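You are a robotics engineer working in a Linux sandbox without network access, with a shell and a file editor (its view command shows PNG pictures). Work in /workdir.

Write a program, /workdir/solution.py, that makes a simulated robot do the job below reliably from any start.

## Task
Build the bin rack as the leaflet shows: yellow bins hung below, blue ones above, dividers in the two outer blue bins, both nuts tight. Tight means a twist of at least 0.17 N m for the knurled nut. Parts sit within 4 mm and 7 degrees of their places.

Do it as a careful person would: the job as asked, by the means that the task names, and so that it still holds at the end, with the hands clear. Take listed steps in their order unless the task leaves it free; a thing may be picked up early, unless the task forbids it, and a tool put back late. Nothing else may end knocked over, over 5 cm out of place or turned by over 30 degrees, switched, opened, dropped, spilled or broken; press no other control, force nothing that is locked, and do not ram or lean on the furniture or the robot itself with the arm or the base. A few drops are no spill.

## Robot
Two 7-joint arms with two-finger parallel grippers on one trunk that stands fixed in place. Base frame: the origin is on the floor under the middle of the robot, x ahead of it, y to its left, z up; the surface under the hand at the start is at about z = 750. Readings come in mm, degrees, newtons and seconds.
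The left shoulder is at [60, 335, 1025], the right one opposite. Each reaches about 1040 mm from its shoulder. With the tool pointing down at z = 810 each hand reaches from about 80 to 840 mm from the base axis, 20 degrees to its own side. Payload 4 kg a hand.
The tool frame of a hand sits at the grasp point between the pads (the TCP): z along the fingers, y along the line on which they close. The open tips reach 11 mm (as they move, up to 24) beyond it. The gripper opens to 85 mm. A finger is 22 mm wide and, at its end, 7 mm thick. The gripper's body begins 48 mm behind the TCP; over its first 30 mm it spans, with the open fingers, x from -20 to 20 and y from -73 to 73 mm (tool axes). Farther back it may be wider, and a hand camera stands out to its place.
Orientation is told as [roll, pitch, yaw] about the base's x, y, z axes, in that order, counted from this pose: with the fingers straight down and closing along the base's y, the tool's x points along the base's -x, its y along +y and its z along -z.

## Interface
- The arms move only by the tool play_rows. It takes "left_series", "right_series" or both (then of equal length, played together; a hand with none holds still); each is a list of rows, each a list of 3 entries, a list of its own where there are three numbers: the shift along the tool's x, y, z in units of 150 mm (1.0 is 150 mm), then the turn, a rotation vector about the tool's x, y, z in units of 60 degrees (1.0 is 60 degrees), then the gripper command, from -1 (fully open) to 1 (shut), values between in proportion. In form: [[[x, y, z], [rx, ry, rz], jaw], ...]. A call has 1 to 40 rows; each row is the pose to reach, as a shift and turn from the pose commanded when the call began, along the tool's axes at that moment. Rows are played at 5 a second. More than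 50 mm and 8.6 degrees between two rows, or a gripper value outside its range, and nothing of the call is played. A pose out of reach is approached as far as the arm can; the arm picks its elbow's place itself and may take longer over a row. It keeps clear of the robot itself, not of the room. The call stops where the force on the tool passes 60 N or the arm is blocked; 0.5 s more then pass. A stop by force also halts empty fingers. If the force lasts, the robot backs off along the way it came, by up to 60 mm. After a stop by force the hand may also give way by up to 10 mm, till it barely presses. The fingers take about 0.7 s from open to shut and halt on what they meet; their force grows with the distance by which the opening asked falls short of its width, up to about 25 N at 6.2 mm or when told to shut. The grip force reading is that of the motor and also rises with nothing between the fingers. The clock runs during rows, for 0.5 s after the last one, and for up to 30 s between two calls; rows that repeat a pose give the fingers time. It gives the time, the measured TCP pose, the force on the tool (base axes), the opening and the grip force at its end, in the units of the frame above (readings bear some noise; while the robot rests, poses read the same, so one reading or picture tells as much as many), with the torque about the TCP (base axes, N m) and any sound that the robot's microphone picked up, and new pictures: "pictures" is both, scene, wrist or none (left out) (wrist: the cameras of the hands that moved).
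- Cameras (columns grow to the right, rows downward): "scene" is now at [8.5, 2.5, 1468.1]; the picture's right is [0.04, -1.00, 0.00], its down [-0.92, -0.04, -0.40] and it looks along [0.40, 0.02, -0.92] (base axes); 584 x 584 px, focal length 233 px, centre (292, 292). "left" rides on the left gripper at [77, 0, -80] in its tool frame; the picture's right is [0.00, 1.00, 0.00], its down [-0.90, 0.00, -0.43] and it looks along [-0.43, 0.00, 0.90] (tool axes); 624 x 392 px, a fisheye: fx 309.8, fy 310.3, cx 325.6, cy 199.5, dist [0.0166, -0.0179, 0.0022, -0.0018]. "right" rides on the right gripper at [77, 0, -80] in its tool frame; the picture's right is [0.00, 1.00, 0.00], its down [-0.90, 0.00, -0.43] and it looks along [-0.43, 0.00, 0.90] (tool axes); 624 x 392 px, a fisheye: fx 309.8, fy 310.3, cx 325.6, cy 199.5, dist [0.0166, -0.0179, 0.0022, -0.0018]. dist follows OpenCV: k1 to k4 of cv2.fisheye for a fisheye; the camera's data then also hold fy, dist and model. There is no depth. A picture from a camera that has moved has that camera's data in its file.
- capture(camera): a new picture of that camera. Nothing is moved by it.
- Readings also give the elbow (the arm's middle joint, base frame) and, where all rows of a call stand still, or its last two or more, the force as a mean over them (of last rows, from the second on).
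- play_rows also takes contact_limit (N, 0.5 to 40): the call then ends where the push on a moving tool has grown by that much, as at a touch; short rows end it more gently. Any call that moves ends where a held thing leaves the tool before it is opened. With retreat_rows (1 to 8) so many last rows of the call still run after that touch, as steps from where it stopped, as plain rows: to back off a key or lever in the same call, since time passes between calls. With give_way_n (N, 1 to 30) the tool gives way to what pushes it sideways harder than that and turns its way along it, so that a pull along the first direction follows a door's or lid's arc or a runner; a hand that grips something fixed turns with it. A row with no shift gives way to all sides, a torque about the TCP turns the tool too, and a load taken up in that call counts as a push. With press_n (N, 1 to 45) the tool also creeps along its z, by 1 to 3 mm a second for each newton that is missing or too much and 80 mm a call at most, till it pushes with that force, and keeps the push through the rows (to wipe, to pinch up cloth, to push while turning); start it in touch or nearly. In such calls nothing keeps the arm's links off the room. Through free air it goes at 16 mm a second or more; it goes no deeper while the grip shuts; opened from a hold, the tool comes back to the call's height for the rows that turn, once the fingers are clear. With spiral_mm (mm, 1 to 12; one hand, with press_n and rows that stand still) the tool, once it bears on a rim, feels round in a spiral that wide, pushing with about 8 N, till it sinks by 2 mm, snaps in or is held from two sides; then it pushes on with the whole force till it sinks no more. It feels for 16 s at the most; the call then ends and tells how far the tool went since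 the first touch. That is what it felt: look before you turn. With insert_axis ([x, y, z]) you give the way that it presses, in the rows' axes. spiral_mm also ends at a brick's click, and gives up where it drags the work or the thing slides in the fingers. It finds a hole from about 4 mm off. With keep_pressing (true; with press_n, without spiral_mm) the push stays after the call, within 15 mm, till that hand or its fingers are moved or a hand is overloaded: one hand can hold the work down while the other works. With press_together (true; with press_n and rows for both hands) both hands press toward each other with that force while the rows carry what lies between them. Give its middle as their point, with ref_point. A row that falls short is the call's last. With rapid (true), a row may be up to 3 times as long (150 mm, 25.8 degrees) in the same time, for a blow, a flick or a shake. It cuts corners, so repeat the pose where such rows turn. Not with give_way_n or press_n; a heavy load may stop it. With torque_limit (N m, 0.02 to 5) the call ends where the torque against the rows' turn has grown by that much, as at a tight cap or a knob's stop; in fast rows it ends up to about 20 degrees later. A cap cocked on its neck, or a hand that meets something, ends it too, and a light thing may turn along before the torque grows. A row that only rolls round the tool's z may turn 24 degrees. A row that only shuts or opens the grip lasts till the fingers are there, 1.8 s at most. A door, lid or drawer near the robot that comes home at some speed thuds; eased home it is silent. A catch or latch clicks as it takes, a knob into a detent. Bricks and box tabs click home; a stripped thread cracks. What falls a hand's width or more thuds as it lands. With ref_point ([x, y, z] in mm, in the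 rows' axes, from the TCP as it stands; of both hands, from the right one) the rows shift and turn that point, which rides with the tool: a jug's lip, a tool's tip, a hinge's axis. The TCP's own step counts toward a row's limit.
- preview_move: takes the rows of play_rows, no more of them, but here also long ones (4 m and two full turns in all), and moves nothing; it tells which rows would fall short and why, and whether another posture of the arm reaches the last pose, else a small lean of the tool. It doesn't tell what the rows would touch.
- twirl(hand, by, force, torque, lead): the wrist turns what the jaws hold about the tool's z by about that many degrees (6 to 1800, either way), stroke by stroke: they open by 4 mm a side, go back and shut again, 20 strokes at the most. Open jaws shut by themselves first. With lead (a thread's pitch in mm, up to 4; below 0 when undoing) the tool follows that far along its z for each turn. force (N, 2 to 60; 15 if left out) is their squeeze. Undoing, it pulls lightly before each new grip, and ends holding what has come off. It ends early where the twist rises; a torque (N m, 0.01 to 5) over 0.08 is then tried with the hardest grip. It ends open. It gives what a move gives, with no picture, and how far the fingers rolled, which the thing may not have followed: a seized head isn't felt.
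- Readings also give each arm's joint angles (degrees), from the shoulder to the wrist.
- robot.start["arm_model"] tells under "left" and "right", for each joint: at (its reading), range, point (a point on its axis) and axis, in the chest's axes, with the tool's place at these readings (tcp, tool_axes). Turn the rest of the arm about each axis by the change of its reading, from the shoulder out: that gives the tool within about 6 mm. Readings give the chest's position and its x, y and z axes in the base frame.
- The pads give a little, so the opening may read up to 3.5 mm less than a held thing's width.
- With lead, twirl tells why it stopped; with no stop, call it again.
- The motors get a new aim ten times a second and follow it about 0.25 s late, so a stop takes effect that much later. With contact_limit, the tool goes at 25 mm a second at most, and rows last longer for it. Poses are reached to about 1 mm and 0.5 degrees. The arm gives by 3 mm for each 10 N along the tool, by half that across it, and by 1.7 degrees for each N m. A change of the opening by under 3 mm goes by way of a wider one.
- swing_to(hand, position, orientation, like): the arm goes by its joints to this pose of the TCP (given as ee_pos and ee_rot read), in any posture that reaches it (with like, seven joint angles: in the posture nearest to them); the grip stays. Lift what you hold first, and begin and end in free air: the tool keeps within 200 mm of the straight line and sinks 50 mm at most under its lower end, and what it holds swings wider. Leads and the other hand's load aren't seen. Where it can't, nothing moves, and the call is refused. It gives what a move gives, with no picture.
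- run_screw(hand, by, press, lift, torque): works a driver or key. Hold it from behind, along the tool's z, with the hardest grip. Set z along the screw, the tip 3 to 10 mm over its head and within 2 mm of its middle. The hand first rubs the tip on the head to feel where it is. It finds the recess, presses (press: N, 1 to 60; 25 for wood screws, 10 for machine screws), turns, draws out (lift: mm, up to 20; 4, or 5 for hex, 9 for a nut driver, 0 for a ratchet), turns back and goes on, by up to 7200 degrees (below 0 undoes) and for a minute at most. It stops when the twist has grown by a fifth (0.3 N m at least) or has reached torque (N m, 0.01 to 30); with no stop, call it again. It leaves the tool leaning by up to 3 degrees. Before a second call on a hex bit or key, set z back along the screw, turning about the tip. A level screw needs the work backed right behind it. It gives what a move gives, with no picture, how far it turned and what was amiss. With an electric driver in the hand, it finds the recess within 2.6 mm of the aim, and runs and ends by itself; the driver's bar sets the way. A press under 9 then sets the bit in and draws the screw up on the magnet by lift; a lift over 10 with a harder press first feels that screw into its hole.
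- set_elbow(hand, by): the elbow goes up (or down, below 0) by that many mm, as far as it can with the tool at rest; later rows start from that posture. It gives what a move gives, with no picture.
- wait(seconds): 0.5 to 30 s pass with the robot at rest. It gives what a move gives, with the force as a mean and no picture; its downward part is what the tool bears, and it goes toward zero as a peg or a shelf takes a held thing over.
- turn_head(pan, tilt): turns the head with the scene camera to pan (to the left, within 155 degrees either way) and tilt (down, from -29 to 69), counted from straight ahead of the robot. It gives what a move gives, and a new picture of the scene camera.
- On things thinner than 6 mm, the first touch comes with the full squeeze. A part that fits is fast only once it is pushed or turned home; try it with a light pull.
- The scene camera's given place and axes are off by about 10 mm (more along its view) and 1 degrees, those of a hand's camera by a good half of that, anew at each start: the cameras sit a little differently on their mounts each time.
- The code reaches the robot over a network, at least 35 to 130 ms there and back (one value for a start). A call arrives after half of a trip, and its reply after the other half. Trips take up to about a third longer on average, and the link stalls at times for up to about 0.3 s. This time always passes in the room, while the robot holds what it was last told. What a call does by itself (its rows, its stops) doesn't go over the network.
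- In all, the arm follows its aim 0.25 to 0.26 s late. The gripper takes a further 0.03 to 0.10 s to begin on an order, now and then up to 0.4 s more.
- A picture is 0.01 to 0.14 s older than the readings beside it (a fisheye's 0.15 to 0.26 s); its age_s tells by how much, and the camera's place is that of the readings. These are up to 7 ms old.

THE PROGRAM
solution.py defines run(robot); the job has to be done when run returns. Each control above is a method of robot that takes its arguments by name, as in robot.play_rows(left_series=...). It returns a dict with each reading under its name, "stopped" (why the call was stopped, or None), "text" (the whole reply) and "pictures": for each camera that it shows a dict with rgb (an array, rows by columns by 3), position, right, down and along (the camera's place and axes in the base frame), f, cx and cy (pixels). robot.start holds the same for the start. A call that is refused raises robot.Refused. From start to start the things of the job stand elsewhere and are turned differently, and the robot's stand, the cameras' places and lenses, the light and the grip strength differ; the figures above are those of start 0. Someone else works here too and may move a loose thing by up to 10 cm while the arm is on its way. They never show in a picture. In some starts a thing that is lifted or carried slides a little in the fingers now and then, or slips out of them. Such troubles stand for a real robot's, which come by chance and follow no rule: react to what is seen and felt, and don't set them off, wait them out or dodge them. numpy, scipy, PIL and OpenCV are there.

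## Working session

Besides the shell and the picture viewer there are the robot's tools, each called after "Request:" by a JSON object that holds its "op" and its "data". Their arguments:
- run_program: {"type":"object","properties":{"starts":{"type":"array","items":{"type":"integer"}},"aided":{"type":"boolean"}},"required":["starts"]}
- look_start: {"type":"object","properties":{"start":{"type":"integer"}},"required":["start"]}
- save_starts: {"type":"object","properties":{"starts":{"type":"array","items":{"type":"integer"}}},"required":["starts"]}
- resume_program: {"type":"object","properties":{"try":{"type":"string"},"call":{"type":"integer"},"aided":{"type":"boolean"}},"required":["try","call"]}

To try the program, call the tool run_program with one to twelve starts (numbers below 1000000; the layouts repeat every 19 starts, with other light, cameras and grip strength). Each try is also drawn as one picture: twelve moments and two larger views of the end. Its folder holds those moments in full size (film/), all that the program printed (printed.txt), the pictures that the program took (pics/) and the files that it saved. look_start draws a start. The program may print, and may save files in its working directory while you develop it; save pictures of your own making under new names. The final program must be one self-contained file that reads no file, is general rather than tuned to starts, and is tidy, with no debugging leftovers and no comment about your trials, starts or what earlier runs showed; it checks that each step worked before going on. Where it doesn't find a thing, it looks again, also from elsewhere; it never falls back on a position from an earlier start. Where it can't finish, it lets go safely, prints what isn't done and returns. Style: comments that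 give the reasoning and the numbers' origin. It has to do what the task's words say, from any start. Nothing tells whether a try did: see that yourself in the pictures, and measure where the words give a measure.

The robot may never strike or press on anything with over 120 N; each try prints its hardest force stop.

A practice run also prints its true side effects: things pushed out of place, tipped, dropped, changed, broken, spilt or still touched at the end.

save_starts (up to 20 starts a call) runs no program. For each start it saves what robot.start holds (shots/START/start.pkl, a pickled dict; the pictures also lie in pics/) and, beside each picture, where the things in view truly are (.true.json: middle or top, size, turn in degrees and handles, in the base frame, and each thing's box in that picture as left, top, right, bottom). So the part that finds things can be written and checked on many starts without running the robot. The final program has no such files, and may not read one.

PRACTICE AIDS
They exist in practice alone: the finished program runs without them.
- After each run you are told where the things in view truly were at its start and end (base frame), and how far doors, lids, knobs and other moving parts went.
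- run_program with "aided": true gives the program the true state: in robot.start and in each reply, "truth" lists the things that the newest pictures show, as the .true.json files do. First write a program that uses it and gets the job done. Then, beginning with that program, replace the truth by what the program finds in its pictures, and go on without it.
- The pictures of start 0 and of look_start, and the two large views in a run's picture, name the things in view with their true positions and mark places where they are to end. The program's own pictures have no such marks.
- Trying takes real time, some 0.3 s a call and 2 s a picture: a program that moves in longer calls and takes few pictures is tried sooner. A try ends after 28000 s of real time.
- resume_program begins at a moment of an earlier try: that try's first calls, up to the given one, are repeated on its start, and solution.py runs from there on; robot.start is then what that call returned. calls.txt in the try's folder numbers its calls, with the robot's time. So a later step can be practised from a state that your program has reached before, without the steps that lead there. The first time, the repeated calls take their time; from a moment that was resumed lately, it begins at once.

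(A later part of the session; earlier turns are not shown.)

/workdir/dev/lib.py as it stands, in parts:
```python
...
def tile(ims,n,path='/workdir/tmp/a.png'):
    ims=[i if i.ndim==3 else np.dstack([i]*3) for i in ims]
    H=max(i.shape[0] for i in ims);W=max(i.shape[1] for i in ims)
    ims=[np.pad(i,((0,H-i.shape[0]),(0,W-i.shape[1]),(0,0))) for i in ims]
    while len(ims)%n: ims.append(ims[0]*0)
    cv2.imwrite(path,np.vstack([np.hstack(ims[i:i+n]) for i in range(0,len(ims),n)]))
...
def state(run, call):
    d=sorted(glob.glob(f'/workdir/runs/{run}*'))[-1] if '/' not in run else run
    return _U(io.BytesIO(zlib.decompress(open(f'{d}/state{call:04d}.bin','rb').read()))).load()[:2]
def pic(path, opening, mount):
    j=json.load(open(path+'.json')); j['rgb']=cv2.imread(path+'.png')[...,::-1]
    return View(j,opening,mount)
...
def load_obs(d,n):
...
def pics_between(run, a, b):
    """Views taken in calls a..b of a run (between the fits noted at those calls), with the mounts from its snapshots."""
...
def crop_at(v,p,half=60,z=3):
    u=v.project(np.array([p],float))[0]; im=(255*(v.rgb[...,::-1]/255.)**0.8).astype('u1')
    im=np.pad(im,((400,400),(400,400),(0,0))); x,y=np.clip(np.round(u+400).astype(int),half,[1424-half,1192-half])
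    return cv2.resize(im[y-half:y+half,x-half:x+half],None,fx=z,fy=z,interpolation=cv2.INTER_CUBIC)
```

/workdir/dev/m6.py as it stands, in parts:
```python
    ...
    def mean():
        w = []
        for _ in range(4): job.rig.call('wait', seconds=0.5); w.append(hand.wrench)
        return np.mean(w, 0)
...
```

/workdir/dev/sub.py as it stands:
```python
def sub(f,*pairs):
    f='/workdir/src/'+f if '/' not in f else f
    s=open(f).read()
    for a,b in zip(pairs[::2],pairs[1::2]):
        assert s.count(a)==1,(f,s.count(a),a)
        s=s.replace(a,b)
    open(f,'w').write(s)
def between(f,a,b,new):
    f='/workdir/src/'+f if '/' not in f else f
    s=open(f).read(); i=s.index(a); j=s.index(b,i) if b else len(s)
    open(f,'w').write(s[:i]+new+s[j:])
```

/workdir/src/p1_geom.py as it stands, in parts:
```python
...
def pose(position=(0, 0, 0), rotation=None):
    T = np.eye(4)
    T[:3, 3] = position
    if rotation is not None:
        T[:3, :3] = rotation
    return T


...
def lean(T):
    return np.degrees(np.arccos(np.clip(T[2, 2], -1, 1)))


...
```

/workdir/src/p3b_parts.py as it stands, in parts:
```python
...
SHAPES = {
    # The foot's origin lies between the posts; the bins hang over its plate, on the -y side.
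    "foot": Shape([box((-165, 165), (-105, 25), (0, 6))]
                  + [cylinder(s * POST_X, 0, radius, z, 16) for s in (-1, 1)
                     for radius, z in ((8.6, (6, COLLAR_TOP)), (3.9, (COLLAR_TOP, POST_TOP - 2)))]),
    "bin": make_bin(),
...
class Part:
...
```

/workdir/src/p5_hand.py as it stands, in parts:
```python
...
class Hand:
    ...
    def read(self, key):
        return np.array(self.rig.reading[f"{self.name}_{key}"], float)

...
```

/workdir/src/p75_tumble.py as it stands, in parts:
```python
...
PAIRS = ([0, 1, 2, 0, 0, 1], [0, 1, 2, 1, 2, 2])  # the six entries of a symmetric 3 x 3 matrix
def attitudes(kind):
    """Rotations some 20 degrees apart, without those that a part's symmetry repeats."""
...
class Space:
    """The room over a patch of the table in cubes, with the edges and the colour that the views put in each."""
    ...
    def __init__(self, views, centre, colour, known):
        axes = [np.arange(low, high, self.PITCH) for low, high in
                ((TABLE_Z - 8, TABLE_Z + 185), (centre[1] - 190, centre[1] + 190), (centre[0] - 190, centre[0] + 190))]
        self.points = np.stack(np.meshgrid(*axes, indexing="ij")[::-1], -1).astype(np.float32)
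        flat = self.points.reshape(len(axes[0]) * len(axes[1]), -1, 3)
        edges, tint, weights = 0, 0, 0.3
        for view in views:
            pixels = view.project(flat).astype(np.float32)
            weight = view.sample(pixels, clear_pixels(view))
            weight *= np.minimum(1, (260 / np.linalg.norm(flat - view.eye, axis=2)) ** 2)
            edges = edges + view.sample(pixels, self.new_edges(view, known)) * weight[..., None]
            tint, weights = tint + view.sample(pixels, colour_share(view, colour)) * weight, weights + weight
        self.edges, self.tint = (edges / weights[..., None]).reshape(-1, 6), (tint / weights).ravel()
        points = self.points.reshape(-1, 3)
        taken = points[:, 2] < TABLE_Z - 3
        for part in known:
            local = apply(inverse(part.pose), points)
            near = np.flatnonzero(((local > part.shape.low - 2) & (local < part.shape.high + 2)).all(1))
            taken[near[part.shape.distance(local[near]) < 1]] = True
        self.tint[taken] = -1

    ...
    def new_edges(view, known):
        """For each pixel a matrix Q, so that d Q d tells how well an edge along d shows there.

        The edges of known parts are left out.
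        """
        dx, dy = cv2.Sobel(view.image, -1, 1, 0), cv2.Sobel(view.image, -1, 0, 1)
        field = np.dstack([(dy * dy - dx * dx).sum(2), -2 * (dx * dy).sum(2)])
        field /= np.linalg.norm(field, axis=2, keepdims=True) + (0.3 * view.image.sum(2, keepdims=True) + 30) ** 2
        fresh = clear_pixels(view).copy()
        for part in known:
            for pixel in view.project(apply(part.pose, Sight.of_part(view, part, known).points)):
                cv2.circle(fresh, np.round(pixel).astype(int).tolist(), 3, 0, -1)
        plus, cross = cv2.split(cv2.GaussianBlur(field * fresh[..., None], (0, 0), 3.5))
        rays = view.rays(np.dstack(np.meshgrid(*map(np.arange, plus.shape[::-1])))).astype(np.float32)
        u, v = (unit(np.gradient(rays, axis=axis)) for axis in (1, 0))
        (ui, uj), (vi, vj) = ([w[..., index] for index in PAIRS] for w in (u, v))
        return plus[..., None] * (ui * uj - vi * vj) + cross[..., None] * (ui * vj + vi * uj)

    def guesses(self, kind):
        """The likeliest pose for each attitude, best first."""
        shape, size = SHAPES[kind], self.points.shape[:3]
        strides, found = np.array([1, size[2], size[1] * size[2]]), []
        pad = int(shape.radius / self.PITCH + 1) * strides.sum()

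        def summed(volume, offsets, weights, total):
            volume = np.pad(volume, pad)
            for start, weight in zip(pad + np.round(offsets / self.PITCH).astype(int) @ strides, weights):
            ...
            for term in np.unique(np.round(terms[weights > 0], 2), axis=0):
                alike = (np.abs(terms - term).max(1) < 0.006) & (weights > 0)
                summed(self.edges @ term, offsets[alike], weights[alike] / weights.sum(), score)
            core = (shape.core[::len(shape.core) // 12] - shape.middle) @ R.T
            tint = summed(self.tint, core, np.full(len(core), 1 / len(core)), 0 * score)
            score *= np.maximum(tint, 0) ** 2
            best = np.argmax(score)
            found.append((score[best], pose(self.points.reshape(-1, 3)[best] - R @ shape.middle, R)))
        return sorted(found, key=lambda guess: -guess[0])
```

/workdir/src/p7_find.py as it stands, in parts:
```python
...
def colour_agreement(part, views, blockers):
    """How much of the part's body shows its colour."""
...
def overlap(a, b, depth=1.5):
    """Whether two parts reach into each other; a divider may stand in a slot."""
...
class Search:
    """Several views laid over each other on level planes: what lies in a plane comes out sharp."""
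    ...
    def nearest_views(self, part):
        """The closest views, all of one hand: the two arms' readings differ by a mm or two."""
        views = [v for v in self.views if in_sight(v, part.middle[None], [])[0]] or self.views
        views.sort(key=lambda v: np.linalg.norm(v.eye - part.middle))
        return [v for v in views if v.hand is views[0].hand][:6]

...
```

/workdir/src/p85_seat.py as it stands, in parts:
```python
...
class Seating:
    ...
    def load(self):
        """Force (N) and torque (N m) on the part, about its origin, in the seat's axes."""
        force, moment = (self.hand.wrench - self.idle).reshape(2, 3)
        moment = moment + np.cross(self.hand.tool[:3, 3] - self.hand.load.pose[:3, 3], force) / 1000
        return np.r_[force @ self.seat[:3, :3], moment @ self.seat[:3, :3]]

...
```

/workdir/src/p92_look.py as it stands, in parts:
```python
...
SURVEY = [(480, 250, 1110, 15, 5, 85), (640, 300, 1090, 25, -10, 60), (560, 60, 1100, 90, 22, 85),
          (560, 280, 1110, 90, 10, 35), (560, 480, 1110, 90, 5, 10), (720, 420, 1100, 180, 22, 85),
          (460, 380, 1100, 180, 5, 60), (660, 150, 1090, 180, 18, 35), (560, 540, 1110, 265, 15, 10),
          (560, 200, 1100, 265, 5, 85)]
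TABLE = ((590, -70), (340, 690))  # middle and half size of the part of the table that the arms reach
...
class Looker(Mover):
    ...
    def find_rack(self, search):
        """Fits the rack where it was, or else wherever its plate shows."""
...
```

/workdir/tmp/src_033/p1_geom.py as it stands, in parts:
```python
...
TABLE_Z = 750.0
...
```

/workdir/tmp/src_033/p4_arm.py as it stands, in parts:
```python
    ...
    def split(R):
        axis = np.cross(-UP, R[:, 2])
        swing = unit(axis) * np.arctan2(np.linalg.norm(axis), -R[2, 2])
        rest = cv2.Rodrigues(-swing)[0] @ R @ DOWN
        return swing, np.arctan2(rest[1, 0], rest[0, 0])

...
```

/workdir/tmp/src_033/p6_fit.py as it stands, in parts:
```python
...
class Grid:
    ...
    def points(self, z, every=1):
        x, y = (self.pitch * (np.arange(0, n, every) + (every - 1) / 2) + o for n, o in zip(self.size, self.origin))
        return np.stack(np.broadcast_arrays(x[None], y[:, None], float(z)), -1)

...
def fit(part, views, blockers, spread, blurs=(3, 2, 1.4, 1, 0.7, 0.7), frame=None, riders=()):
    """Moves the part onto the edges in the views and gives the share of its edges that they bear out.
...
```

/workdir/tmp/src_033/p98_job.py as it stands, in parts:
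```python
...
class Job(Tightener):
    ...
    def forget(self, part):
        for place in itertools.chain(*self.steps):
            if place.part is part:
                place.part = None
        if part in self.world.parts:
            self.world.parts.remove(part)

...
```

```bash
cd /workdir; for r in 037_start36 037_start42; do grep -n -A9 "PLAN divider" runs/$r/dev.txt | grep -v "^[0-9]*-~" | cut -c1-190 | head -42; echo ======; done; cat dev/t_why.py; cat src/p4_arm.py | head -60
```

```text
501:#502 t1109 PLAN divider [635 184 781] L3/0=0.8
502-#505 t1123 refit divider [636. 184.6 758. ] d [0.03 0.02 0.06 0.04 0.01 -0.13] 0.70 seen 61 o136
503-#506 t1125 refit divider [636.1 184.6 758. ] d [-0.03 -0.05 -0.05 0.11 0. -0.18] 0.62 seen 120 o137
505-#508 t1130 shut 2.90 2.80 e [0.2 0.2 0. 0. 0.1 -0.2] F [-0.8 1.5 -0.3] M [-0.05 0.02 0. ] w 2.9
506-  #509 play_rows {'pictures': 'wrist'} | stopped in row 11 (left hand): the held thing left the tool; the commanded pose is now the measured one
507-#509 t1133 SETBACK the divider slipped out of the fingers
508-SNAP 509
509-#522 t1161 refit foot [556.4 28.6 749.6] d [-0.2 -0.39 -0.51 0. 0. 0.12] 0.65 seen 2060 o138
510-#522 t1161 refit foot [556.4 28.6 749.6] d [0. -0.02 -0.02 0. 0. -0. ] 0.65 seen 2060 o139
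--
521:#522 t1161 PLAN divider [634 184 781] L3/0=0.8
522-#525 t1172 refit divider [636. 183.9 757.8] d [0. -0.18 0.03 -0.3 0.01 0.04] 0.88 seen 60 o146
523-#526 t1175 refit divider [636.4 183.9 757.7] d [0.04 -0.33 -0.07 -0.52 0.06 -0.38] 0.82 seen 124 o147
525-#528 t1179 shut 3.00 2.80 e [0.1 -0.3 0. 0. -0. -0.1] F [-0.6 0.5 -0.8] M [-0. 0.03 -0.06] w 3.0
526-#531 t1188 refit foot [556.7 28.9 749.2] d [0.36 0.25 -0.35 0. 0. -0.12] 0.69 seen 722 o148
527-#531 t1188 refit blue bin [457.1 -10.7 838.6] d [-0.19 0.48 -0.04 0.45 0.42 -0.02] 0.85 seen 180 o149
528-#534 t1197 lookout 2.88 [516.9 -123.5 1033.19] [-0.34 0.59 -0.73]
529-SNAP 535
530-#536 t1198 refit foot [556. 28. 749.9] d [-0.74 -0.88 0.65 0. 0. 0.24] 0.69 seen 1618 o150
--
554:#559 t1234 PLAN divider [684 184 781] L3/15=1.9
555-#564 t1249 refit divider [681.6 185.1 757.7] d [-0.01 0.16 -0.12 0.27 -0.03 0.03] 0.79 seen 60 o156
556-#565 t1252 refit divider [681.2 185. 757.6] d [-0.09 0.39 -0.16 0.46 -0.03 0.04] 0.78 seen 120 o157
558-#567 t1256 shut 2.90 2.80 e [-0. 0.2 0.1 -0.1 -0.1 0.1] F [0.3 0.6 -0.6] M [-0.06 -0.02 -0.03] w 2.9
559-#572 t1265 INDUCED divider [664 32 974] 14/26
560-#572 t1265 SETBACK the divider slipped out of the fingers
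561-SNAP 572
562-#585 t1291 refit foot [556.3 28.8 749.6] d [-0.4 -0.03 0.39 0. 0. 0.1 ] 0.65 seen 5146 o158
563-#585 t1291 refit foot [556.3 28.8 749.6] d [-0. 0. 0. 0. 0. 0.] 0.65 seen 5145 o159
--
594:#613 t1368 PLAN divider [562 101 750] L46/90>R3/0=6.7
595-#618 t1387 refit divider [568.5 125.6 750.1] d [0.04 -0.27 0.19 -0.02 -0.1 -0.01] 0.76 seen 84 o177
596-#619 t1389 refit divider [568.7 126. 750.5] d [0.07 0.4 -0.38 -0.2 0.48 -0.04] 0.80 seen 167 o178
598-#623 t1398 shut 46.80 46.40 e [-0.2 0.2 -0.2 -0.1 0. -0. ] F [0.8 -0.4 -0. ] M [-0.01 -0.03 0.01] w 46.8
599-#624 t1400 HANDOVER left [520. 90. 950.] [-0. -0.71 -0.71]
600-#628 t1411 grip divider [520.5 83.6 926. ] d [0. -1.14 1.86 -0.53 -0. 0. ] 0.76 seen 82 o179
601-#628 t1411 refit divider [520.8 83.5 926.2] d [0.3 -0.02 0.19 -0.04 -0.12 -0.24] 0.77 seen 82 o180
602-#629 t1413 refit divider [520.5 84.2 926.4] d [-0.33 0.66 -0.32 0.67 0.12 -0.56] 0.58 seen 158 o181
======
736:#728 t1938 PLAN divider [718 264 781] L3/0=0.8
737-#730 t1945 refit divider [719.3 265.4 757.5] d [-0.05 0.04 -0.02 0.02 0.01 0.05] 0.64 seen 60 o262
738-#731 t1947 refit divider [719.2 265.7 757.4] d [0.29 0.05 -0.04 0.16 0.06 0.08] 0.68 seen 119 o263
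740-#733 t1952 shut 2.50 2.80 e [0.4 -0.2 0.4 -0.1 0.1 -0.1] F [-0.8 0.3 0. ] M [0. -0.01 0.02] w 2.5
741-  #734 play_rows {'pictures': 'wrist'} | stopped in row 10 (left hand): the held thing left the tool; the commanded pose is now the measured one
742-#734 t1954 SETBACK the divider slipped out of the fingers
743-SNAP 734
744-#747 t1985 refit foot [709.6 28.5 749. ] d [0.43 -0.05 2.15 0. 0. 0.1 ] 0.58 seen 3123 o264
745-#747 t1985 refit foot [709.6 28.5 749.1] d [-0.02 -0. 0.04 0. 0. 0. ] 0.58 seen 3122 o265
--
756:#747 t1985 PLAN divider [717 264 780] L3/0=0.9
757-#749 t1990 refit divider [718.8 263.9 756.6] d [-0.08 -0.22 0.01 -0.39 0. 0.04] 0.83 seen 57 o272
758-#750 t1992 refit divider [719. 263.9 756.3] d [0.04 -0.2 -0.25 -0.52 0. -0.43] 0.78 seen 122 o273
760-#752 t1997 shut 2.50 2.80 e [-0.3 0.2 -0.4 -0. 0. -0. ] F [-0.4 -0.4 -0.4] M [0.01 -0.02 -0. ] w 2.5
761-  #753 play_rows {'pictures': 'wrist'} | stopped in row 11 (left hand): the held thing left the tool; the commanded pose is now the measured one
762-#753 t2000 SETBACK the divider slipped out of the fingers
763-SNAP 753
764-#766 t2028 refit foot [709.6 28.4 749.1] d [0.14 -0.03 0.02 0. 0. -0.06] 0.59 seen 2154 o274
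765-#766 t2028 refit foot [709.6 28.4 749.1] d [0. -0. 0. 0. 0. -0.] 0.59 seen 2154 o275
--
781:#766 t2028 PLAN divider [763 265 781] L3/0=1.6
782-#768 t2033 refit divider [764.1 265.9 757.9] d [-0. 0.13 -0.08 0.23 0.02 0.05] 0.78 seen 60 o287
783-#769 t2036 refit divider [764.1 265.9 757.8] d [-0. 0.06 -0.14 0.16 0.04 -0.08] 0.71 seen 119 o288
785-#771 t2040 shut 2.70 2.80 e [0.1 0.2 -0.1 -0.1 0. 0.1] F [-0.5 0.2 0.3] M [0.02 0.03 -0.01] w 2.7
786-  #772 play_rows {'pictures': 'wrist'} | stopped in row 11 (left hand): the held thing left the tool; the commanded pose is now the measured one
787-#772 t2043 SETBACK the divider slipped out of the fingers
788-SNAP 772
789-#785 t2070 refit foot [709.1 28.1 749.2] d [0.28 -0.46 0.17 0. 0. -0.02] 0.62 seen 934 o289
790-#785 t2070 refit foot [709.1 28.2 749.3] d [-0.05 0.01 0.05 0. 0. -0.01] 0.63 seen 932 o290
--
801:#785 t2070 PLAN divider [759 264 780] L3/0=1.2
802-#788 t2082 refit divider [765.4 265.1 756.9] d [0.2 0.11 -0.09 -0.03 -0.03 0.51] 0.63 seen 66 o297
803-#789 t2084 refit divider [765.2 265.4 756.9] d [0.25 0.2 0.06 -0.09 -0.05 0.67] 0.43 seen 117 o298
804-#789 t2084 SETBACK the divider is not where it was
805-SNAP 789
806-#803 t2122 refit foot [710.2 28.2 748.6] d [-0.14 1.07 -0.71 0. 0. 0.08] 0.64 seen 2522 o299
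807-#803 t2122 refit foot [710.2 28.2 748.6] d [0.01 0.01 -0.02 0. 0. -0. ] 0.64 seen 2523 o300
808-#803 t2122 refit divider [746.8 266. 770.5] d [0. 0.15 -0.01 0.13 -0. -0.05] 0.83 seen 537 o301
809-#803 t2122 check divider [746.82 266.01 770.51] 0.82
810-#803 t2122 refit divider [678.9 132.7 838.2] d [-0.83 -0.05 -1.5 -0.49 -1.48 -0.77] 0.39 seen 100 o302
--
818:#803 t2122 PLAN divider [760 265 780] L3/15=2.8
======
exec(open('/workdir/dev/lib.py').read())
run,call,kind=sys.argv[1],int(sys.argv[2]),sys.argv[3]
job,x=state(run,call); fake_reading(job); W=job.world
for part in [p for p in W.parts if p.kind==kind and not p.placed]:
    print(part,part.middle,'lean',round(lean(part.pose)),'z-axis',part.pose[:3,2], 'low',apply(part.pose,part.shape.corners)[:,2].min())
    print(' near:',[(str(p),round(separation(part.shape,part.pose,p.shape,p.pose,60))) for p in W.parts if p is not part and separation(part.shape,part.pose,p.shape,p.pose,60)<60], 'clutter',round(np.linalg.norm(W.clutter-part.middle,axis=1).min()))
    for hand,g in job.holds(part):
        st=W.stances(hand,part,part.pose,g,45)
        steep=[T for T in [part.pose@S for S in SYMMETRIES[kind]] if (T@g.pose)[2,2]<-0.55]
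        if steep and len(sys.argv)>4:
            c=[W.hand_cost(part,T,g,True) for _,T in st]
            print('  ',hand.name,round(g.width),g.wide,round(g.cost,1),'steep',len(steep),'margin',round(max(reach_margin(hand.name,(T@g.pose)[None])[0] for T in steep)),'stances',len(st),'cost',min(c+[99]))
    t=time.time(); takes=W.moves(job.holds(part),part,part.pose,None); print(' takes',len(takes),[(m.hand.name,round(m.grasp.width),round(m.cost,1)) for m in takes[:5]])
    for place in job.open_places():
        puts=W.moves(job.holds(part),part,None,place); print(' puts',len(puts),collections.Counter(m.hand.name for m in puts))
        e=job.roundabout(job.holds(part),part,part.pose,place); print(' round',e and (e.cost,e.take.hand.name,e.put.hand.name,len(e.meetings),e.place is place),round(time.time()-t))


# ----------------------------------------------------------------------------
# Arms: a model of their reach
# ----------------------------------------------------------------------------
# Lengths between the joints that robot.start["arm_model"] lists.
UPPER_ARM, FOREARM, WRIST_TO_TCP = 420.8, 314.4, 309.5
SIDE = {"left": 1.0, "right": -1.0}
DOWN = np.diag([-1.0, 1.0, -1.0])  # the tool's axes at roll, pitch, yaw = 0


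def tool_axes(yaw, pitch=0.0, roll=0.0):
    return turn(z=yaw) @ turn(y=pitch) @ turn(x=roll) @ DOWN


def shoulder(hand):
    return np.array([60.0, SIDE[hand] * 335.0, 1025.0])


def arm_points(hand, tools, swivel=10.0):
    """Shoulder, elbow and wrist for a stack of tool poses, the elbow raised and swung out by swivel."""
    root, wrist = shoulder(hand), tools[:, :3, 3] - WRIST_TO_TCP * tools[:, :3, 2]
    length = np.linalg.norm(wrist - root, axis=1, keepdims=True)
    ahead = (wrist - root) / length
    above = unit(UP - ahead * ahead[:, 2:])
    out = np.cos(np.radians(swivel)) * above + SIDE[hand] * np.sin(np.radians(swivel)) * np.cross(above, ahead)
    cosine = np.clip((UPPER_ARM ** 2 + length ** 2 - FOREARM ** 2) / (2 * UPPER_ARM * length), -1, 1 - 1e-9)
    return root, root + UPPER_ARM * (ahead * cosine + out * np.sqrt(1 - cosine ** 2)), wrist


def arms_apart(hand, tools, other, other_tool, other_elbow=None):
    """For each pose, how near the middle lines of the two arms come, from the elbows to the grippers."""
    def spine(name, poses, known_elbow=None):
        _, elbow, wrist = arm_points(name, poses)
        elbow = elbow if known_elbow is None else known_elbow[None]
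        s = np.linspace(0, 1, 7)[None, :, None]
        flange = poses[:, :3, 3] - 100 * poses[:, :3, 2]
        return np.concatenate([a[:, None] + s * (b - a)[:, None] for a, b in ((elbow, wrist), (wrist, flange))], 1)

    apart = spine(hand, tools)[:, :, None] - spine(other, other_tool[None], other_elbow)[0]
    return np.linalg.norm(apart, axis=3).min((1, 2))


def joint_angles(hand, tools):
    """Joint angles for a stack of tool poses, and how many mm of stretch the arm has left."""
    def about(axis, angles):
        return Rotation.from_euler(axis, angles[:, None]).as_matrix()

    side = SIDE[hand]
    root, elbow, wrist = arm_points(hand, tools)
    upper = (elbow - root) / UPPER_ARM
    q1, q2 = np.arctan2(upper[:, 1], upper[:, 0]), np.arccos(np.clip(upper[:, 2], -1, 1))
    R = about("z", q1) @ about("y", q2)
    fore = np.einsum("nji,nj->ni", R, unit(wrist - elbow))
    q3, q4 = np.arctan2(fore[:, 1], fore[:, 0]), np.arccos(np.clip(fore[:, 2], -1, 1))
    W = (R @ about("z", q3) @ about("y", q4)).transpose(0, 2, 1) @ tools[:, :3, :3]
    q5, q6 = np.arctan2(W[:, 1, 2], W[:, 0, 2]), np.arccos(np.clip(W[:, 2, 2], -1, 1))
    q7 = np.arctan2(-W[:, 2, 1], W[:, 2, 0])
    angles = np.degrees(np.stack([-side * q1, q2, side * q3, q4, side * q5, q6, side * q7], 1))
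    return angles, UPPER_ARM + FOREARM - np.linalg.norm(wrist - root, axis=1)
```

```bash
cd /workdir; for r in runs/0{2[4-9],3[0-7]}*; do [ -f $r/dev.txt ] || continue; n=$(grep -c "PLAN divider" $r/dev.txt); s=$(grep -B1 "SETBACK the .* slipped" $r/dev.txt | grep -A1 "left the tool" | grep SETBACK | sed 's/.*SETBACK the //; s/ slipped.*//' | tr '\n' ','); echo "$r div=$n slips: $s"; done; grep -B3 "SETBACK the .* slipped" runs/033*/dev.txt | grep "left the tool" | cut -c1-150
```

```text
runs/024_start0 div=0 slips: 
runs/025_start0 div=0 slips: 
runs/026_start14 div=0 slips: 
runs/026_start8 div=0 slips: 
runs/026_start9 div=0 slips: 
runs/027_start8 div=2 slips: 
runs/028_start8 div=1 slips: 
runs/029_start8 div=0 slips: 
runs/030_start8 div=0 slips: 
runs/031_start8 div=0 slips: 
runs/032_start8 div=0 slips: 
runs/033_start19 div=2 slips: blue bin,
runs/033_start23 div=2 slips: sign,
runs/033_start25 div=2 slips: 
runs/033_start28 div=2 slips: 
runs/033_start29 div=2 slips: blue bin,
runs/033_start30 div=2 slips: 
runs/033_start32 div=11 slips: sleeve,
runs/033_start33 div=2 slips: 
runs/033_start37 div=0 slips: 
runs/035_start30 div=0 slips: 
runs/036_start30 div=0 slips: 
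runs/037_start20 div=2 slips: 
runs/037_start21 div=0 slips: 
runs/037_start22 div=0 slips: 
runs/037_start24 div=2 slips: 
runs/037_start26 div=0 slips: 
runs/037_start31 div=0 slips: 
runs/037_start34 div=9 slips: 
runs/037_start35 div=0 slips: 
runs/037_start36 div=4 slips: blue bin,divider,nut,
runs/037_start42 div=7 slips: rail,divider,divider,divider,
runs/037_start48 div=8 slips: yellow bin,sleeve,
runs/037_start56 div=0 slips: 
runs/033_start19/dev.txt-  #422 play_rows {'pictures': 'wrist'} | heard: thud / stopped in row 10 (right hand): the held thing left the tool; the comm
runs/033_start23/dev.txt-  #540 play_rows {} | heard: thud / stopped in row 13 (right hand): the held thing left the tool; the commanded pose is now t
runs/033_start29/dev.txt-  #503 play_rows {'pictures': 'wrist'} | heard: thud / stopped in row 19 (left hand): the held thing left the tool; the comma
runs/033_start32/dev.txt-  #234 play_rows {'pictures': 'wrist'} | heard: thud / stopped in row 16 (right hand): the held thing left the tool; the comm
```

```bash
cd /workdir; export OMP_NUM_THREADS=1; python - <<'E'
exec(open('/workdir/dev/lib.py').read())
ims=[]
for run,a,b in [('037_start42',730,734),('037_start42',749,753),('037_start36',505,509)]:
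    d='runs/'+run
    o=load_obs(run,{730:'o263',749:'o273',505:'o137'}[a]); v=o['views'][-1]
    ims.append(cv2.cvtColor(v.rgb,cv2.COLOR_RGB2BGR)[100:392,150:500])
    fs=sorted(glob.glob(d+'/pics/*t.png'),key=lambda f:(int(f.split('/')[-1].split('_')[0]),f))
    i=[k for k,f in enumerate(fs) if int(cv2.imread(f).sum())==int(v.rgb.sum())][0]
    ims.append(cv2.imread(fs[i+1])[100:392,150:500]); print(fs[i],fs[i+1])
tile([cv2.resize(i,None,fx=1.5,fy=1.5) for i in ims],2)
E
sed -n 730,735p runs/037_start42/calls.txt | cut -c1-300
```

```text
runs/037_start42/pics/789_left.png runs/037_start42/pics/792_left.png
runs/037_start42/pics/808_left.png runs/037_start42/pics/811_left.png
runs/037_start36/pics/559_left.png runs/037_start36/pics/562_left.png
730 1944.6 s play_rows
731 1947.2 s play_rows
732 1950.5 s play_rows
733 1951.7 s play_rows
734 1954.3 s play_rows
735 1954.7 s preview_move
```

View /workdir/tmp/a.png

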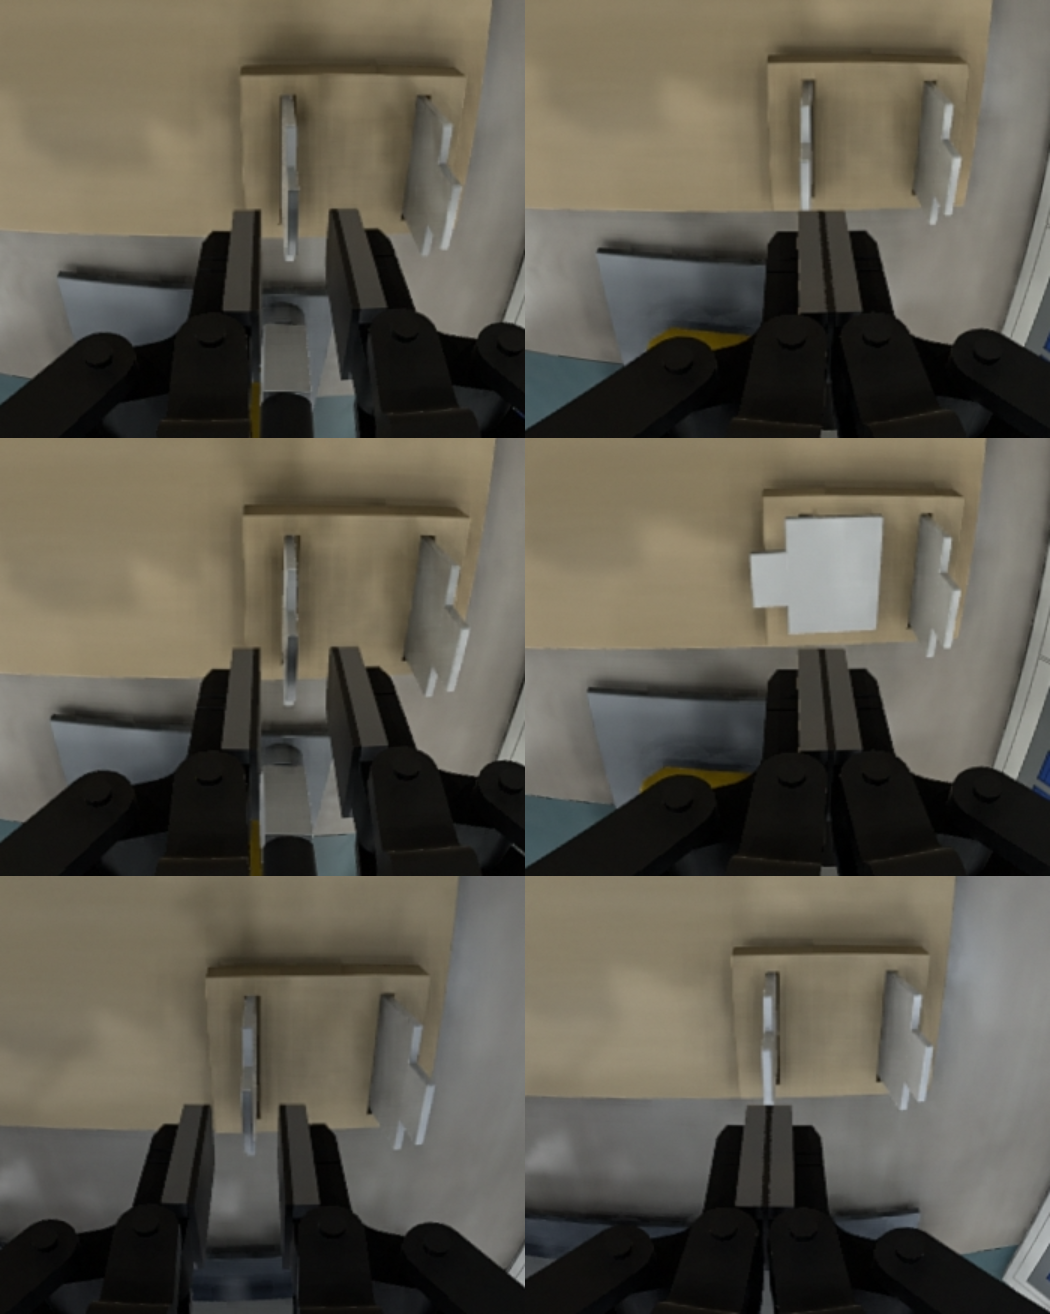

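```bash
cd /workdir; export OMP_NUM_THREADS=1; cp -r src tmp/src_038pre; python - <<'E'
exec(open('dev/sub.py').read())
between('src/p75_tumble.py','    def guesses(self, kind):','        return sorted(found, key=lambda guess: -guess[0])','''XXX''') if 0 else None
s=open('src/p75_tumble.py').read()
i=s.index('    def guesses(self, kind):')
s=s[:i]+'''    def guesses(self, kind, count):
        """The likeliest poses, best first."""
        shape, size = SHAPES[kind], self.points.shape[:3]
        strides = np.array([1, size[2], size[1] * size[2]])
        pad = int(shape.radius / self.PITCH + 1) * strides.sum()

        def summed(volume, offsets, weights, total):
            volume = np.pad(volume, pad)
            for start, weight in zip(pad + np.round(offsets / self.PITCH).astype(int) @ strides, weights):
                cv2.scaleAdd(volume[start:start + len(total)], float(weight), total, total)
            return total

        hull = ConvexHull(shape.corners).equations
        outer = np.flatnonzero((shape.points @ hull[:, :3].T + hull[:, 3]).max(1) > -1.5)[::3]
        rotations, best, choice = attitudes(kind), 0 * self.tint, np.zeros(len(self.tint), int)
        for number, R in enumerate(rotations):
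            ups, tangents = shape.normals[outer] @ R[2], shape.tangents[outer] @ R.T
            shown = np.where(shape.smooth[outer], np.abs(ups.mean(1)) < 0.25, np.clip(ups.max(1) + 0.5, 0, 1))
            weights = shown * shape.lengths[outer] * (1 - 0.7 * tangents[:, 2] ** 2)
            offsets, score = (shape.points[outer] - shape.middle) @ R.T, 0 * best
            terms = (tangents[:, PAIRS[0]] * tangents[:, PAIRS[1]] * [1, 1, 1, 2, 2, 2]).astype(np.float32)
            for term in np.unique(np.round(terms[weights > 0], 2), axis=0):
                alike = (np.abs(terms - term).max(1) < 0.006) & (weights > 0)
                summed(self.edges @ term, offsets[alike], weights[alike] / weights.sum(), score)
            core = (shape.core[::len(shape.core) // 12] - shape.middle) @ R.T
            score *= np.maximum(summed(self.tint, core, np.full(len(core), 1 / len(core)), 0 * best), 0) ** 2
            choice[score > best] = number
            best = np.maximum(best, score)
        guesses = []
        for cell in np.argsort(-best)[:5000]:
            R, middle = rotations[choice[cell]], self.points.reshape(-1, 3)[cell]
            near = [other for spot, other in guesses if np.linalg.norm(spot - middle) < shape.radius]
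            if len(near) < 5 and not any(other is R for other in near):  # a few attitudes for each spot
                guesses.append((middle, R))
                if len(guesses) == count:
                    break
        return [pose(middle - R @ shape.middle, R) for middle, R in guesses]
'''
s=s.replace('''        axes = [np.arange(low, high, self.PITCH) for low, high in
                ((TABLE_Z - 8, TABLE_Z + 185), (centre[1] - 190, centre[1] + 190), (centre[0] - 190, centre[0] + 190))]
''','''        low, high = np.array([centre[0], centre[1], TABLE_Z]) + [[-170, -170, -8], [170, 170, 185]]
        axes = [np.arange(a, b, self.PITCH) for a, b in zip(low[::-1], high[::-1])]
''')
open('src/p75_tumble.py','w').write(s)
E
cat dev/sub.py
cat > dev/t_tum.py <<'E'
exec(open('/workdir/dev/lib.py').read())
cases=pickle.load(open('tmp/drops.pkl','rb'))
def first(run):
    d=sorted(glob.glob(f'/workdir/runs/{run}*'))[-1]
    job,_=state(run,sorted(int(f[-8:-4]) for f in glob.glob(d+'/state*.bin'))[1])
    fs=sorted(glob.glob(d+'/pics/*t.json'),key=lambda f:(int(f.split('/')[-1].split('_')[0]),f))
    fs=[f for f in fs if not f.split('/')[-1].startswith('000')][:20]; out=[]
    for k,f in enumerate(fs):
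        h=job.rig.left if f.endswith('left.json') else job.rig.right
        v=pic(f[:-5],SURVEY[k//2][5],h.mount); v.hand=h; out.append(v)
    return out,job.world.parts
def case(i):
    c=cases[i]
    job,_=state(c['run'],c['a']); part=job.setback.part; job.forget(part)
    views=pics_between(c['run'],c['a'],c['b'])
    return c,job,views
if __name__=='__main__':
  for i in map(int,sys.argv[1:]):
    c,job,views=case(i); known=job.world.parts; kind=c['kind']; t=time.time()
    old,oldparts=first(c['run']); O=Search(old,*TABLE); se=Search(views,c['at'][:2],(230,230)); job.find_rack(se)
    tc=np.array(c['truth']['centre'] if c['truth'] else (776,-35,762))
    S=Space(views,c['at'],c['colour'],known); t1=time.time()
    G=S.guesses(kind,30); t2=time.time(); out=[]
    for k,T in enumerate(G):
        p=Part(kind,T,c['colour']); vs=se.nearest_views(p)
        s=fit(p,vs,known,(4,4,4,12,12,12),(5,4,3,2.5,2,1.5,1.2,1,0.8)); col=colour_agreement(p,vs,known); seen=p.seen
        q=Part(kind,p.pose,c['colour']); ov=O.nearest_views(q)
        st=fit(q,ov,oldparts,(1,1,1,1,1,1),(2,1.2,0.8))*colour_agreement(q,ov,oldparts)
        out.append((s*col,st,k,np.linalg.norm(p.middle-tc),lean(p.pose),seen,any(overlap(p,o) for o in known)))
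    out.sort(reverse=True)
    print(i,kind,len(views),'tilt',c['truth'] and c['truth']['tilt'],'t',round(t1-t),round(t2-t1),round(time.time()-t2))
    true=[o for o in out if o[3]<12]; false=[o for o in out if o[3]>=12]
    for name,l in (('  T',true),('  F',false)): print(name,' | '.join('%.2f old %.2f #%d d%.0f l%.0f s%.0f%s'%(*o[:6],' X' if o[6] else '') for o in l[:4]),flush=True)
E
(python dev/t_tum.py 2 12 16 22 30 32 41 10 14 15 > tmp/t1.txt 2>&1 &) ; python dev/t_tum.py 17 36 37 23 6 8 11 7 > tmp/t2.txt 2>&1; sleep 5; cat tmp/t1.txt tmp/t2.txt
```

```text
def sub(f,*pairs):
    f='/workdir/src/'+f if '/' not in f else f
    s=open(f).read()
    for a,b in zip(pairs[::2],pairs[1::2]):
        assert s.count(a)==1,(f,s.count(a),a)
        s=s.replace(a,b)
    open(f,'w').write(s)
def between(f,a,b,new):
    f='/workdir/src/'+f if '/' not in f else f
    s=open(f).read(); i=s.index(a); j=s.index(b,i) if b else len(s)
    open(f,'w').write(s[:i]+new+s[j:])
2 divider 7 tilt 90 t 2 5 2
  T 
  F 0.57 old 0.14 #22 d225 l85 s81 | 0.45 old 0.06 #18 d205 l44 s297 | 0.43 old 0.17 #4 d270 l48 s431 | 0.43 old 0.13 #20 d236 l45 s404
12 divider 7 tilt 90 t 2 5 2
  T 0.88 old 0.05 #25 d1 l90 s516
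  F 0.59 old 0.08 #14 d175 l129 s207 | 0.57 old 0.07 #29 d177 l50 s119 | 0.55 old 0.10 #3 d172 l48 s212 | 0.52 old 0.07 #23 d168 l95 s249
16 divider 7 tilt 107 t 2 6 2
  T 
  F 0.56 old 0.50 #18 d138 l151 s418 | 0.53 old 0.48 #25 d144 l35 s402 | 0.52 old 0.59 #21 d184 l91 s411 | 0.52 old 0.38 #4 d164 l28 s299
22 divider 7 tilt 90 t 3 7 2
  T 
  F 0.49 old 0.39 #18 d247 l22 s353 | 0.48 old 0.42 #9 d250 l94 s449 | 0.47 old 0.43 #1 d257 l27 s357 | 0.46 old 0.42 #3 d248 l29 s450
30 divider 7 tilt 90 t 2 6 2
  T 
  F 0.52 old 0.45 #3 d136 l32 s443 | 0.49 old 0.42 #22 d163 l98 s350 | 0.46 old 0.39 #19 d177 l76 s335 | 0.46 old 0.42 #10 d127 l27 s478
32 divider 7 tilt 90 t 2 6 2
  T 
  F 0.52 old 0.58 #25 d221 l116 s340 | 0.50 old 0.29 #19 d279 l72 s330 | 0.46 old 0.46 #22 d178 l141 s421 | 0.45 old 0.55 #7 d209 l88 s350
41 divider 7 tilt 78 t 3 7 2
  T 
  F 0.54 old 0.04 #2 d305 l89 s178 | 0.51 old 0.12 #9 d315 l102 s310 | 0.51 old 0.12 #7 d313 l51 s307 | 0.47 old 0.06 #1 d307 l95 s260
10 sleeve 6 tilt 90 t 2 1 1
  T 
  F 0.30 old 0.20 #26 d183 l84 s184 | 0.26 old 0.13 #9 d174 l77 s207 | 0.26 old 0.13 #17 d152 l62 s163 | 0.26 old 0.08 #4 d210 l56 s53
14 sleeve 6 tilt 90 t 2 1 1
  T 0.24 old 0.00 #5 d6 l67 s236 | 0.24 old 0.00 #7 d3 l51 s246 | 0.23 old 0.00 #13 d8 l104 s237
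  F 0.32 old 0.18 #10 d199 l49 s114 | 0.30 old 0.13 #4 d246 l87 s98 | 0.30 old 0.14 #25 d239 l84 s108 | 0.29 old 0.20 #0 d205 l75 s176
15 sleeve 6 tilt 90 t 2 1 1
  T 0.65 old 0.00 #0 d1 l88 s346 | 0.62 old 0.00 #6 d1 l87 s359 | 0.62 old 0.00 #1 d1 l88 s359 | 0.61 old 0.00 #2 d1 l87 s360
  F 0.42 old 0.08 #27 d214 l67 s49 | 0.42 old 0.07 #29 d211 l63 s74 | 0.36 old 0.06 #17 d207 l92 s56 | 0.33 old 0.07 #20 d208 l90 s56
17 sleeve 6 tilt 3 t 2 1 1
  T 
  F 0.54 old 0.01 #8 d200 l68 s50 | 0.50 old 0.02 #29 d200 l62 s62 | 0.49 old 0.00 #14 d171 l66 s30 | 0.48 old 0.00 #18 d189 l72 s61
36 sleeve 6 tilt 1 t 2 1 1
  T 
  F 0.50 old 0.00 #14 d229 l67 s57 | 0.50 old 0.00 #16 d227 l69 s42 | 0.48 old 0.00 #3 d213 l69 s45 | 0.43 old 0.01 #2 d193 l64 s39
37 sleeve 7 tilt 90 t 2 1 1
  T 0.44 old 0.00 #2 d4 l72 s296 | 0.42 old 0.00 #6 d3 l69 s296 | 0.39 old 0.00 #0 d2 l59 s276 | 0.39 old 0.00 #3 d6 l50 s274
  F 0.51 old 0.03 #15 d146 l81 s53 | 0.47 old 0.02 #18 d151 l87 s40 | 0.46 old 0.02 #14 d188 l78 s51 | 0.46 old 0.04 #11 d187 l77 s52
23 nut 5 tilt None t 1 2 1
  T 0.49 old 0.00 #2 d2 l48 s121 | 0.47 old 0.00 #5 d3 l53 s126 | 0.46 old 0.00 #0 d1 l31 s120 | 0.46 old 0.00 #8 d3 l39 s120
  F 0.33 old 0.00 #11 d17 l80 s146 | 0.25 old 0.00 #13 d29 l46 s121 | 0.22 old 0.00 #10 d29 l33 s130 | 0.18 old 0.00 #16 d38 l12 s128
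6 bin 6 tilt 25 t 2 24 4
  T 0.55 old 0.00 #3 d2 l25 s1194 | 0.33 old 0.00 #1 d3 l129 s1024 | 0.28 old 0.00 #0 d11 l149 s1025
  F 0.31 old 0.00 #21 d168 l138 s218 | 0.30 old 0.00 #2 d20 l154 s904 | 0.27 old 0.00 #6 d54 l64 s758 X | 0.25 old 0.00 #4 d15 l26 s1199
8 bin 6 tilt 57 t 2 22 4
  T 
  F 0.41 old 0.00 #2 d79 l7 s498 X | 0.41 old 0.00 #0 d78 l19 s398 X | 0.24 old 0.00 #4 d72 l73 s1066 X | 0.21 old 0.00 #9 d148 l135 s438
11 bin 6 tilt 26 t 2 24 5
  T 0.47 old 0.00 #4 d8 l127 s1161 | 0.46 old 0.00 #0 d1 l28 s1361 | 0.41 old 0.00 #3 d4 l152 s1031 | 0.32 old 0.00 #2 d9 l159 s1184
  F 0.23 old 0.00 #8 d186 l47 s476 | 0.23 old 0.01 #7 d204 l105 s626 | 0.21 old 0.00 #14 d64 l154 s628 X | 0.21 old 0.01 #26 d209 l42 s432
7 bin 6 tilt 26 t 9 26 4
  T 0.60 old 0.00 #0 d1 l26 s1256 | 0.34 old 0.00 #4 d8 l149 s1083 | 0.32 old 0.00 #1 d2 l139 s1114
  F 0.65 old 0.00 #11 d97 l47 s1148 | 0.65 old 0.00 #2 d97 l47 s1139 | 0.42 old 0.00 #15 d105 l92 s62 | 0.34 old 0.00 #16 d113 l145 s84
```

```bash
cd /workdir; export OMP_NUM_THREADS=1; python - <<'E'
exec(open('dev/sub.py').read())
sub('p75_tumble.py','edges, tint, weights = 0, 0, 0.3','edges, tint, weights = 0, 0, 1.5  # what few views show counts for less',
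'''        plus, cross = cv2.split(cv2.GaussianBlur(field * fresh[..., None], (0, 0), 3.5))
''','''        field = cv2.GaussianBlur(field * fresh[..., None], (0, 0), 3)
        plus, cross = cv2.split(field / (np.linalg.norm(field, axis=2, keepdims=True) + 0.08))  # a lone edge counts too
''')
E
(python dev/t_tum.py 2 12 16 22 30 32 41 > tmp/t1.txt 2>&1 &) ; python dev/t_tum.py 10 14 15 17 36 37 23 8 > tmp/t2.txt 2>&1; sleep 5; cat tmp/t1.txt tmp/t2.txt | cut -c1-140
python - <<'E'
__name__='x'
exec(open('dev/t_tum.py').read())
ims=[]
for i in (2,16,22,32,41,10,17,8):
    c,job,views=case(i)
    ims+=[crop_at(v,c['truth']['centre'],60,1.6) for v in (views+views)[:7]]
tile([i[...,::1] for i in ims],7)
E
```

```text
2 divider 7 tilt 90 t 3 6 2
  T 
  F 0.47 old 0.05 #23 d253 l94 s330 | 0.46 old 0.12 #19 d252 l146 s325 | 0.45 old 0.35 #2 d120 l27 s316 | 0.45 old 0.12 #28 d248 l36 s360
12 divider 7 tilt 90 t 2 6 3
  T 0.88 old 0.05 #2 d1 l90 s516 | 0.88 old 0.05 #1 d1 l90 s516 | 0.88 old 0.05 #0 d1 l90 s516
  F 0.41 old 0.36 #10 d96 l88 s325 | 0.40 old 0.39 #8 d98 l77 s362 | 0.37 old 0.21 #25 d60 l78 s407 | 0.37 old 0.13 #19 d42 l93 s409
16 divider 7 tilt 107 t 2 7 2
  T 0.73 old 0.13 #1 d1 l107 s538 | 0.73 old 0.13 #0 d1 l107 s538 | 0.73 old 0.13 #13 d1 l107 s538
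  F 0.60 old 0.54 #17 d149 l30 s423 | 0.45 old 0.47 #5 d133 l28 s438 | 0.45 old 0.37 #12 d115 l143 s468 | 0.44 old 0.49 #14 d126 l27 s436
22 divider 7 tilt 90 t 3 6 3
  T 0.70 old 0.04 #6 d0 l90 s500
  F 0.50 old 0.34 #28 d240 l22 s454 | 0.47 old 0.47 #26 d248 l87 s431 | 0.45 old 0.43 #4 d248 l28 s423 | 0.45 old 0.43 #1 d245 l28 s452
30 divider 7 tilt 90 t 2 6 3
  T 0.85 old 0.20 #0 d1 l91 s524 | 0.84 old 0.20 #6 d1 l91 s524 | 0.84 old 0.20 #14 d1 l91 s524 | 0.84 old 0.20 #9 d1 l91 s524
  F 0.50 old 0.45 #18 d134 l32 s443 | 0.45 old 0.40 #3 d130 l89 s480 | 0.44 old 0.47 #10 d128 l65 s486 | 0.44 old 0.47 #20 d117 l145 s486
10 sleeve 6 tilt 90 t 2 1 2
  T 
  F 0.20 old 0.20 #19 d170 l66 s156 | 0.19 old 0.10 #15 d174 l80 s293 | 0.19 old 0.14 #5 d174 l81 s291 | 0.19 old 0.15 #26 d149 l57 s164
14 sleeve 6 tilt 90 t 2 1 1
  T 0.24 old 0.00 #10 d6 l67 s236 | 0.23 old 0.00 #19 d8 l104 s237
  F 0.29 old 0.20 #15 d205 l75 s176 | 0.21 old 0.33 #3 d253 l62 s230 | 0.20 old 0.16 #13 d197 l65 s163 | 0.19 old 0.28 #27 d284 l61 s220
15 sleeve 6 tilt 90 t 2 1 2
  T 0.65 old 0.00 #0 d1 l88 s346 | 0.65 old 0.00 #3 d1 l91 s348 | 0.64 old 0.00 #4 d1 l88 s348 | 0.62 old 0.00 #5 d1 l87 s359
  F 0.23 old 0.00 #21 d21 l71 s369 | 0.17 old 0.00 #29 d148 l86 s197 | 0.16 old 0.04 #14 d175 l75 s176 | 0.15 old 0.09 #16 d159 l62 s154
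17 sleeve 6 tilt 3 t 2 1 2
  T 0.68 old 0.00 #7 d2 l3 s296 X | 0.39 old 0.00 #27 d5 l19 s245 | 0.35 old 0.00 #28 d5 l14 s298 X | 0.29 old 0.00 #14 d7 l19 s319 X
  F 0.26 old 0.00 #2 d29 l83 s193 | 0.24 old 0.07 #3 d213 l72 s237 | 0.22 old 0.00 #6 d25 l86 s184 | 0.21 old 0.00 #15 d167 l69 s164
36 sleeve 6 tilt 1 t 2 1 2
  T 
  F 0.48 old 0.00 #27 d213 l69 s45 | 0.36 old 0.01 #25 d193 l79 s43 | 0.27 old 0.03 #0 d149 l82 s236 | 0.25 old 0.03 #2 d166 l86 s246
37 sleeve 7 tilt 90 t 2 1 2
  T 0.44 old 0.00 #2 d4 l72 s296 | 0.42 old 0.00 #5 d3 l69 s296 | 0.40 old 0.00 #0 d2 l51 s251 | 0.39 old 0.00 #3 d5 l51 s274
  F 0.27 old 0.03 #25 d132 l73 s97 | 0.21 old 0.00 #22 d33 l40 s281 | 0.19 old 0.00 #18 d14 l102 s298 | 0.18 old 0.00 #10 d16 l78 s294
23 nut 5 tilt None t 1 2 2
  T 0.49 old 0.00 #2 d2 l48 s121 | 0.45 old 0.00 #5 d2 l37 s121 | 0.44 old 0.00 #7 d4 l49 s121 | 0.44 old 0.00 #6 d3 l32 s120
  F 0.45 old 0.00 #11 d18 l42 s120 | 0.38 old 0.00 #9 d18 l54 s125 | 0.25 old 0.00 #14 d29 l46 s121 | 0.22 old 0.00 #10 d29 l33 s130
8 bin 6 tilt 57 t 2 25 4
  T 
  F 0.41 old 0.00 #4 d79 l7 s498 X | 0.41 old 0.00 #2 d78 l19 s398 X | 0.32 old 0.00 #25 d124 l104 s62 X | 0.24 old 0.00 #3 d72 l73 s1066 X
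```

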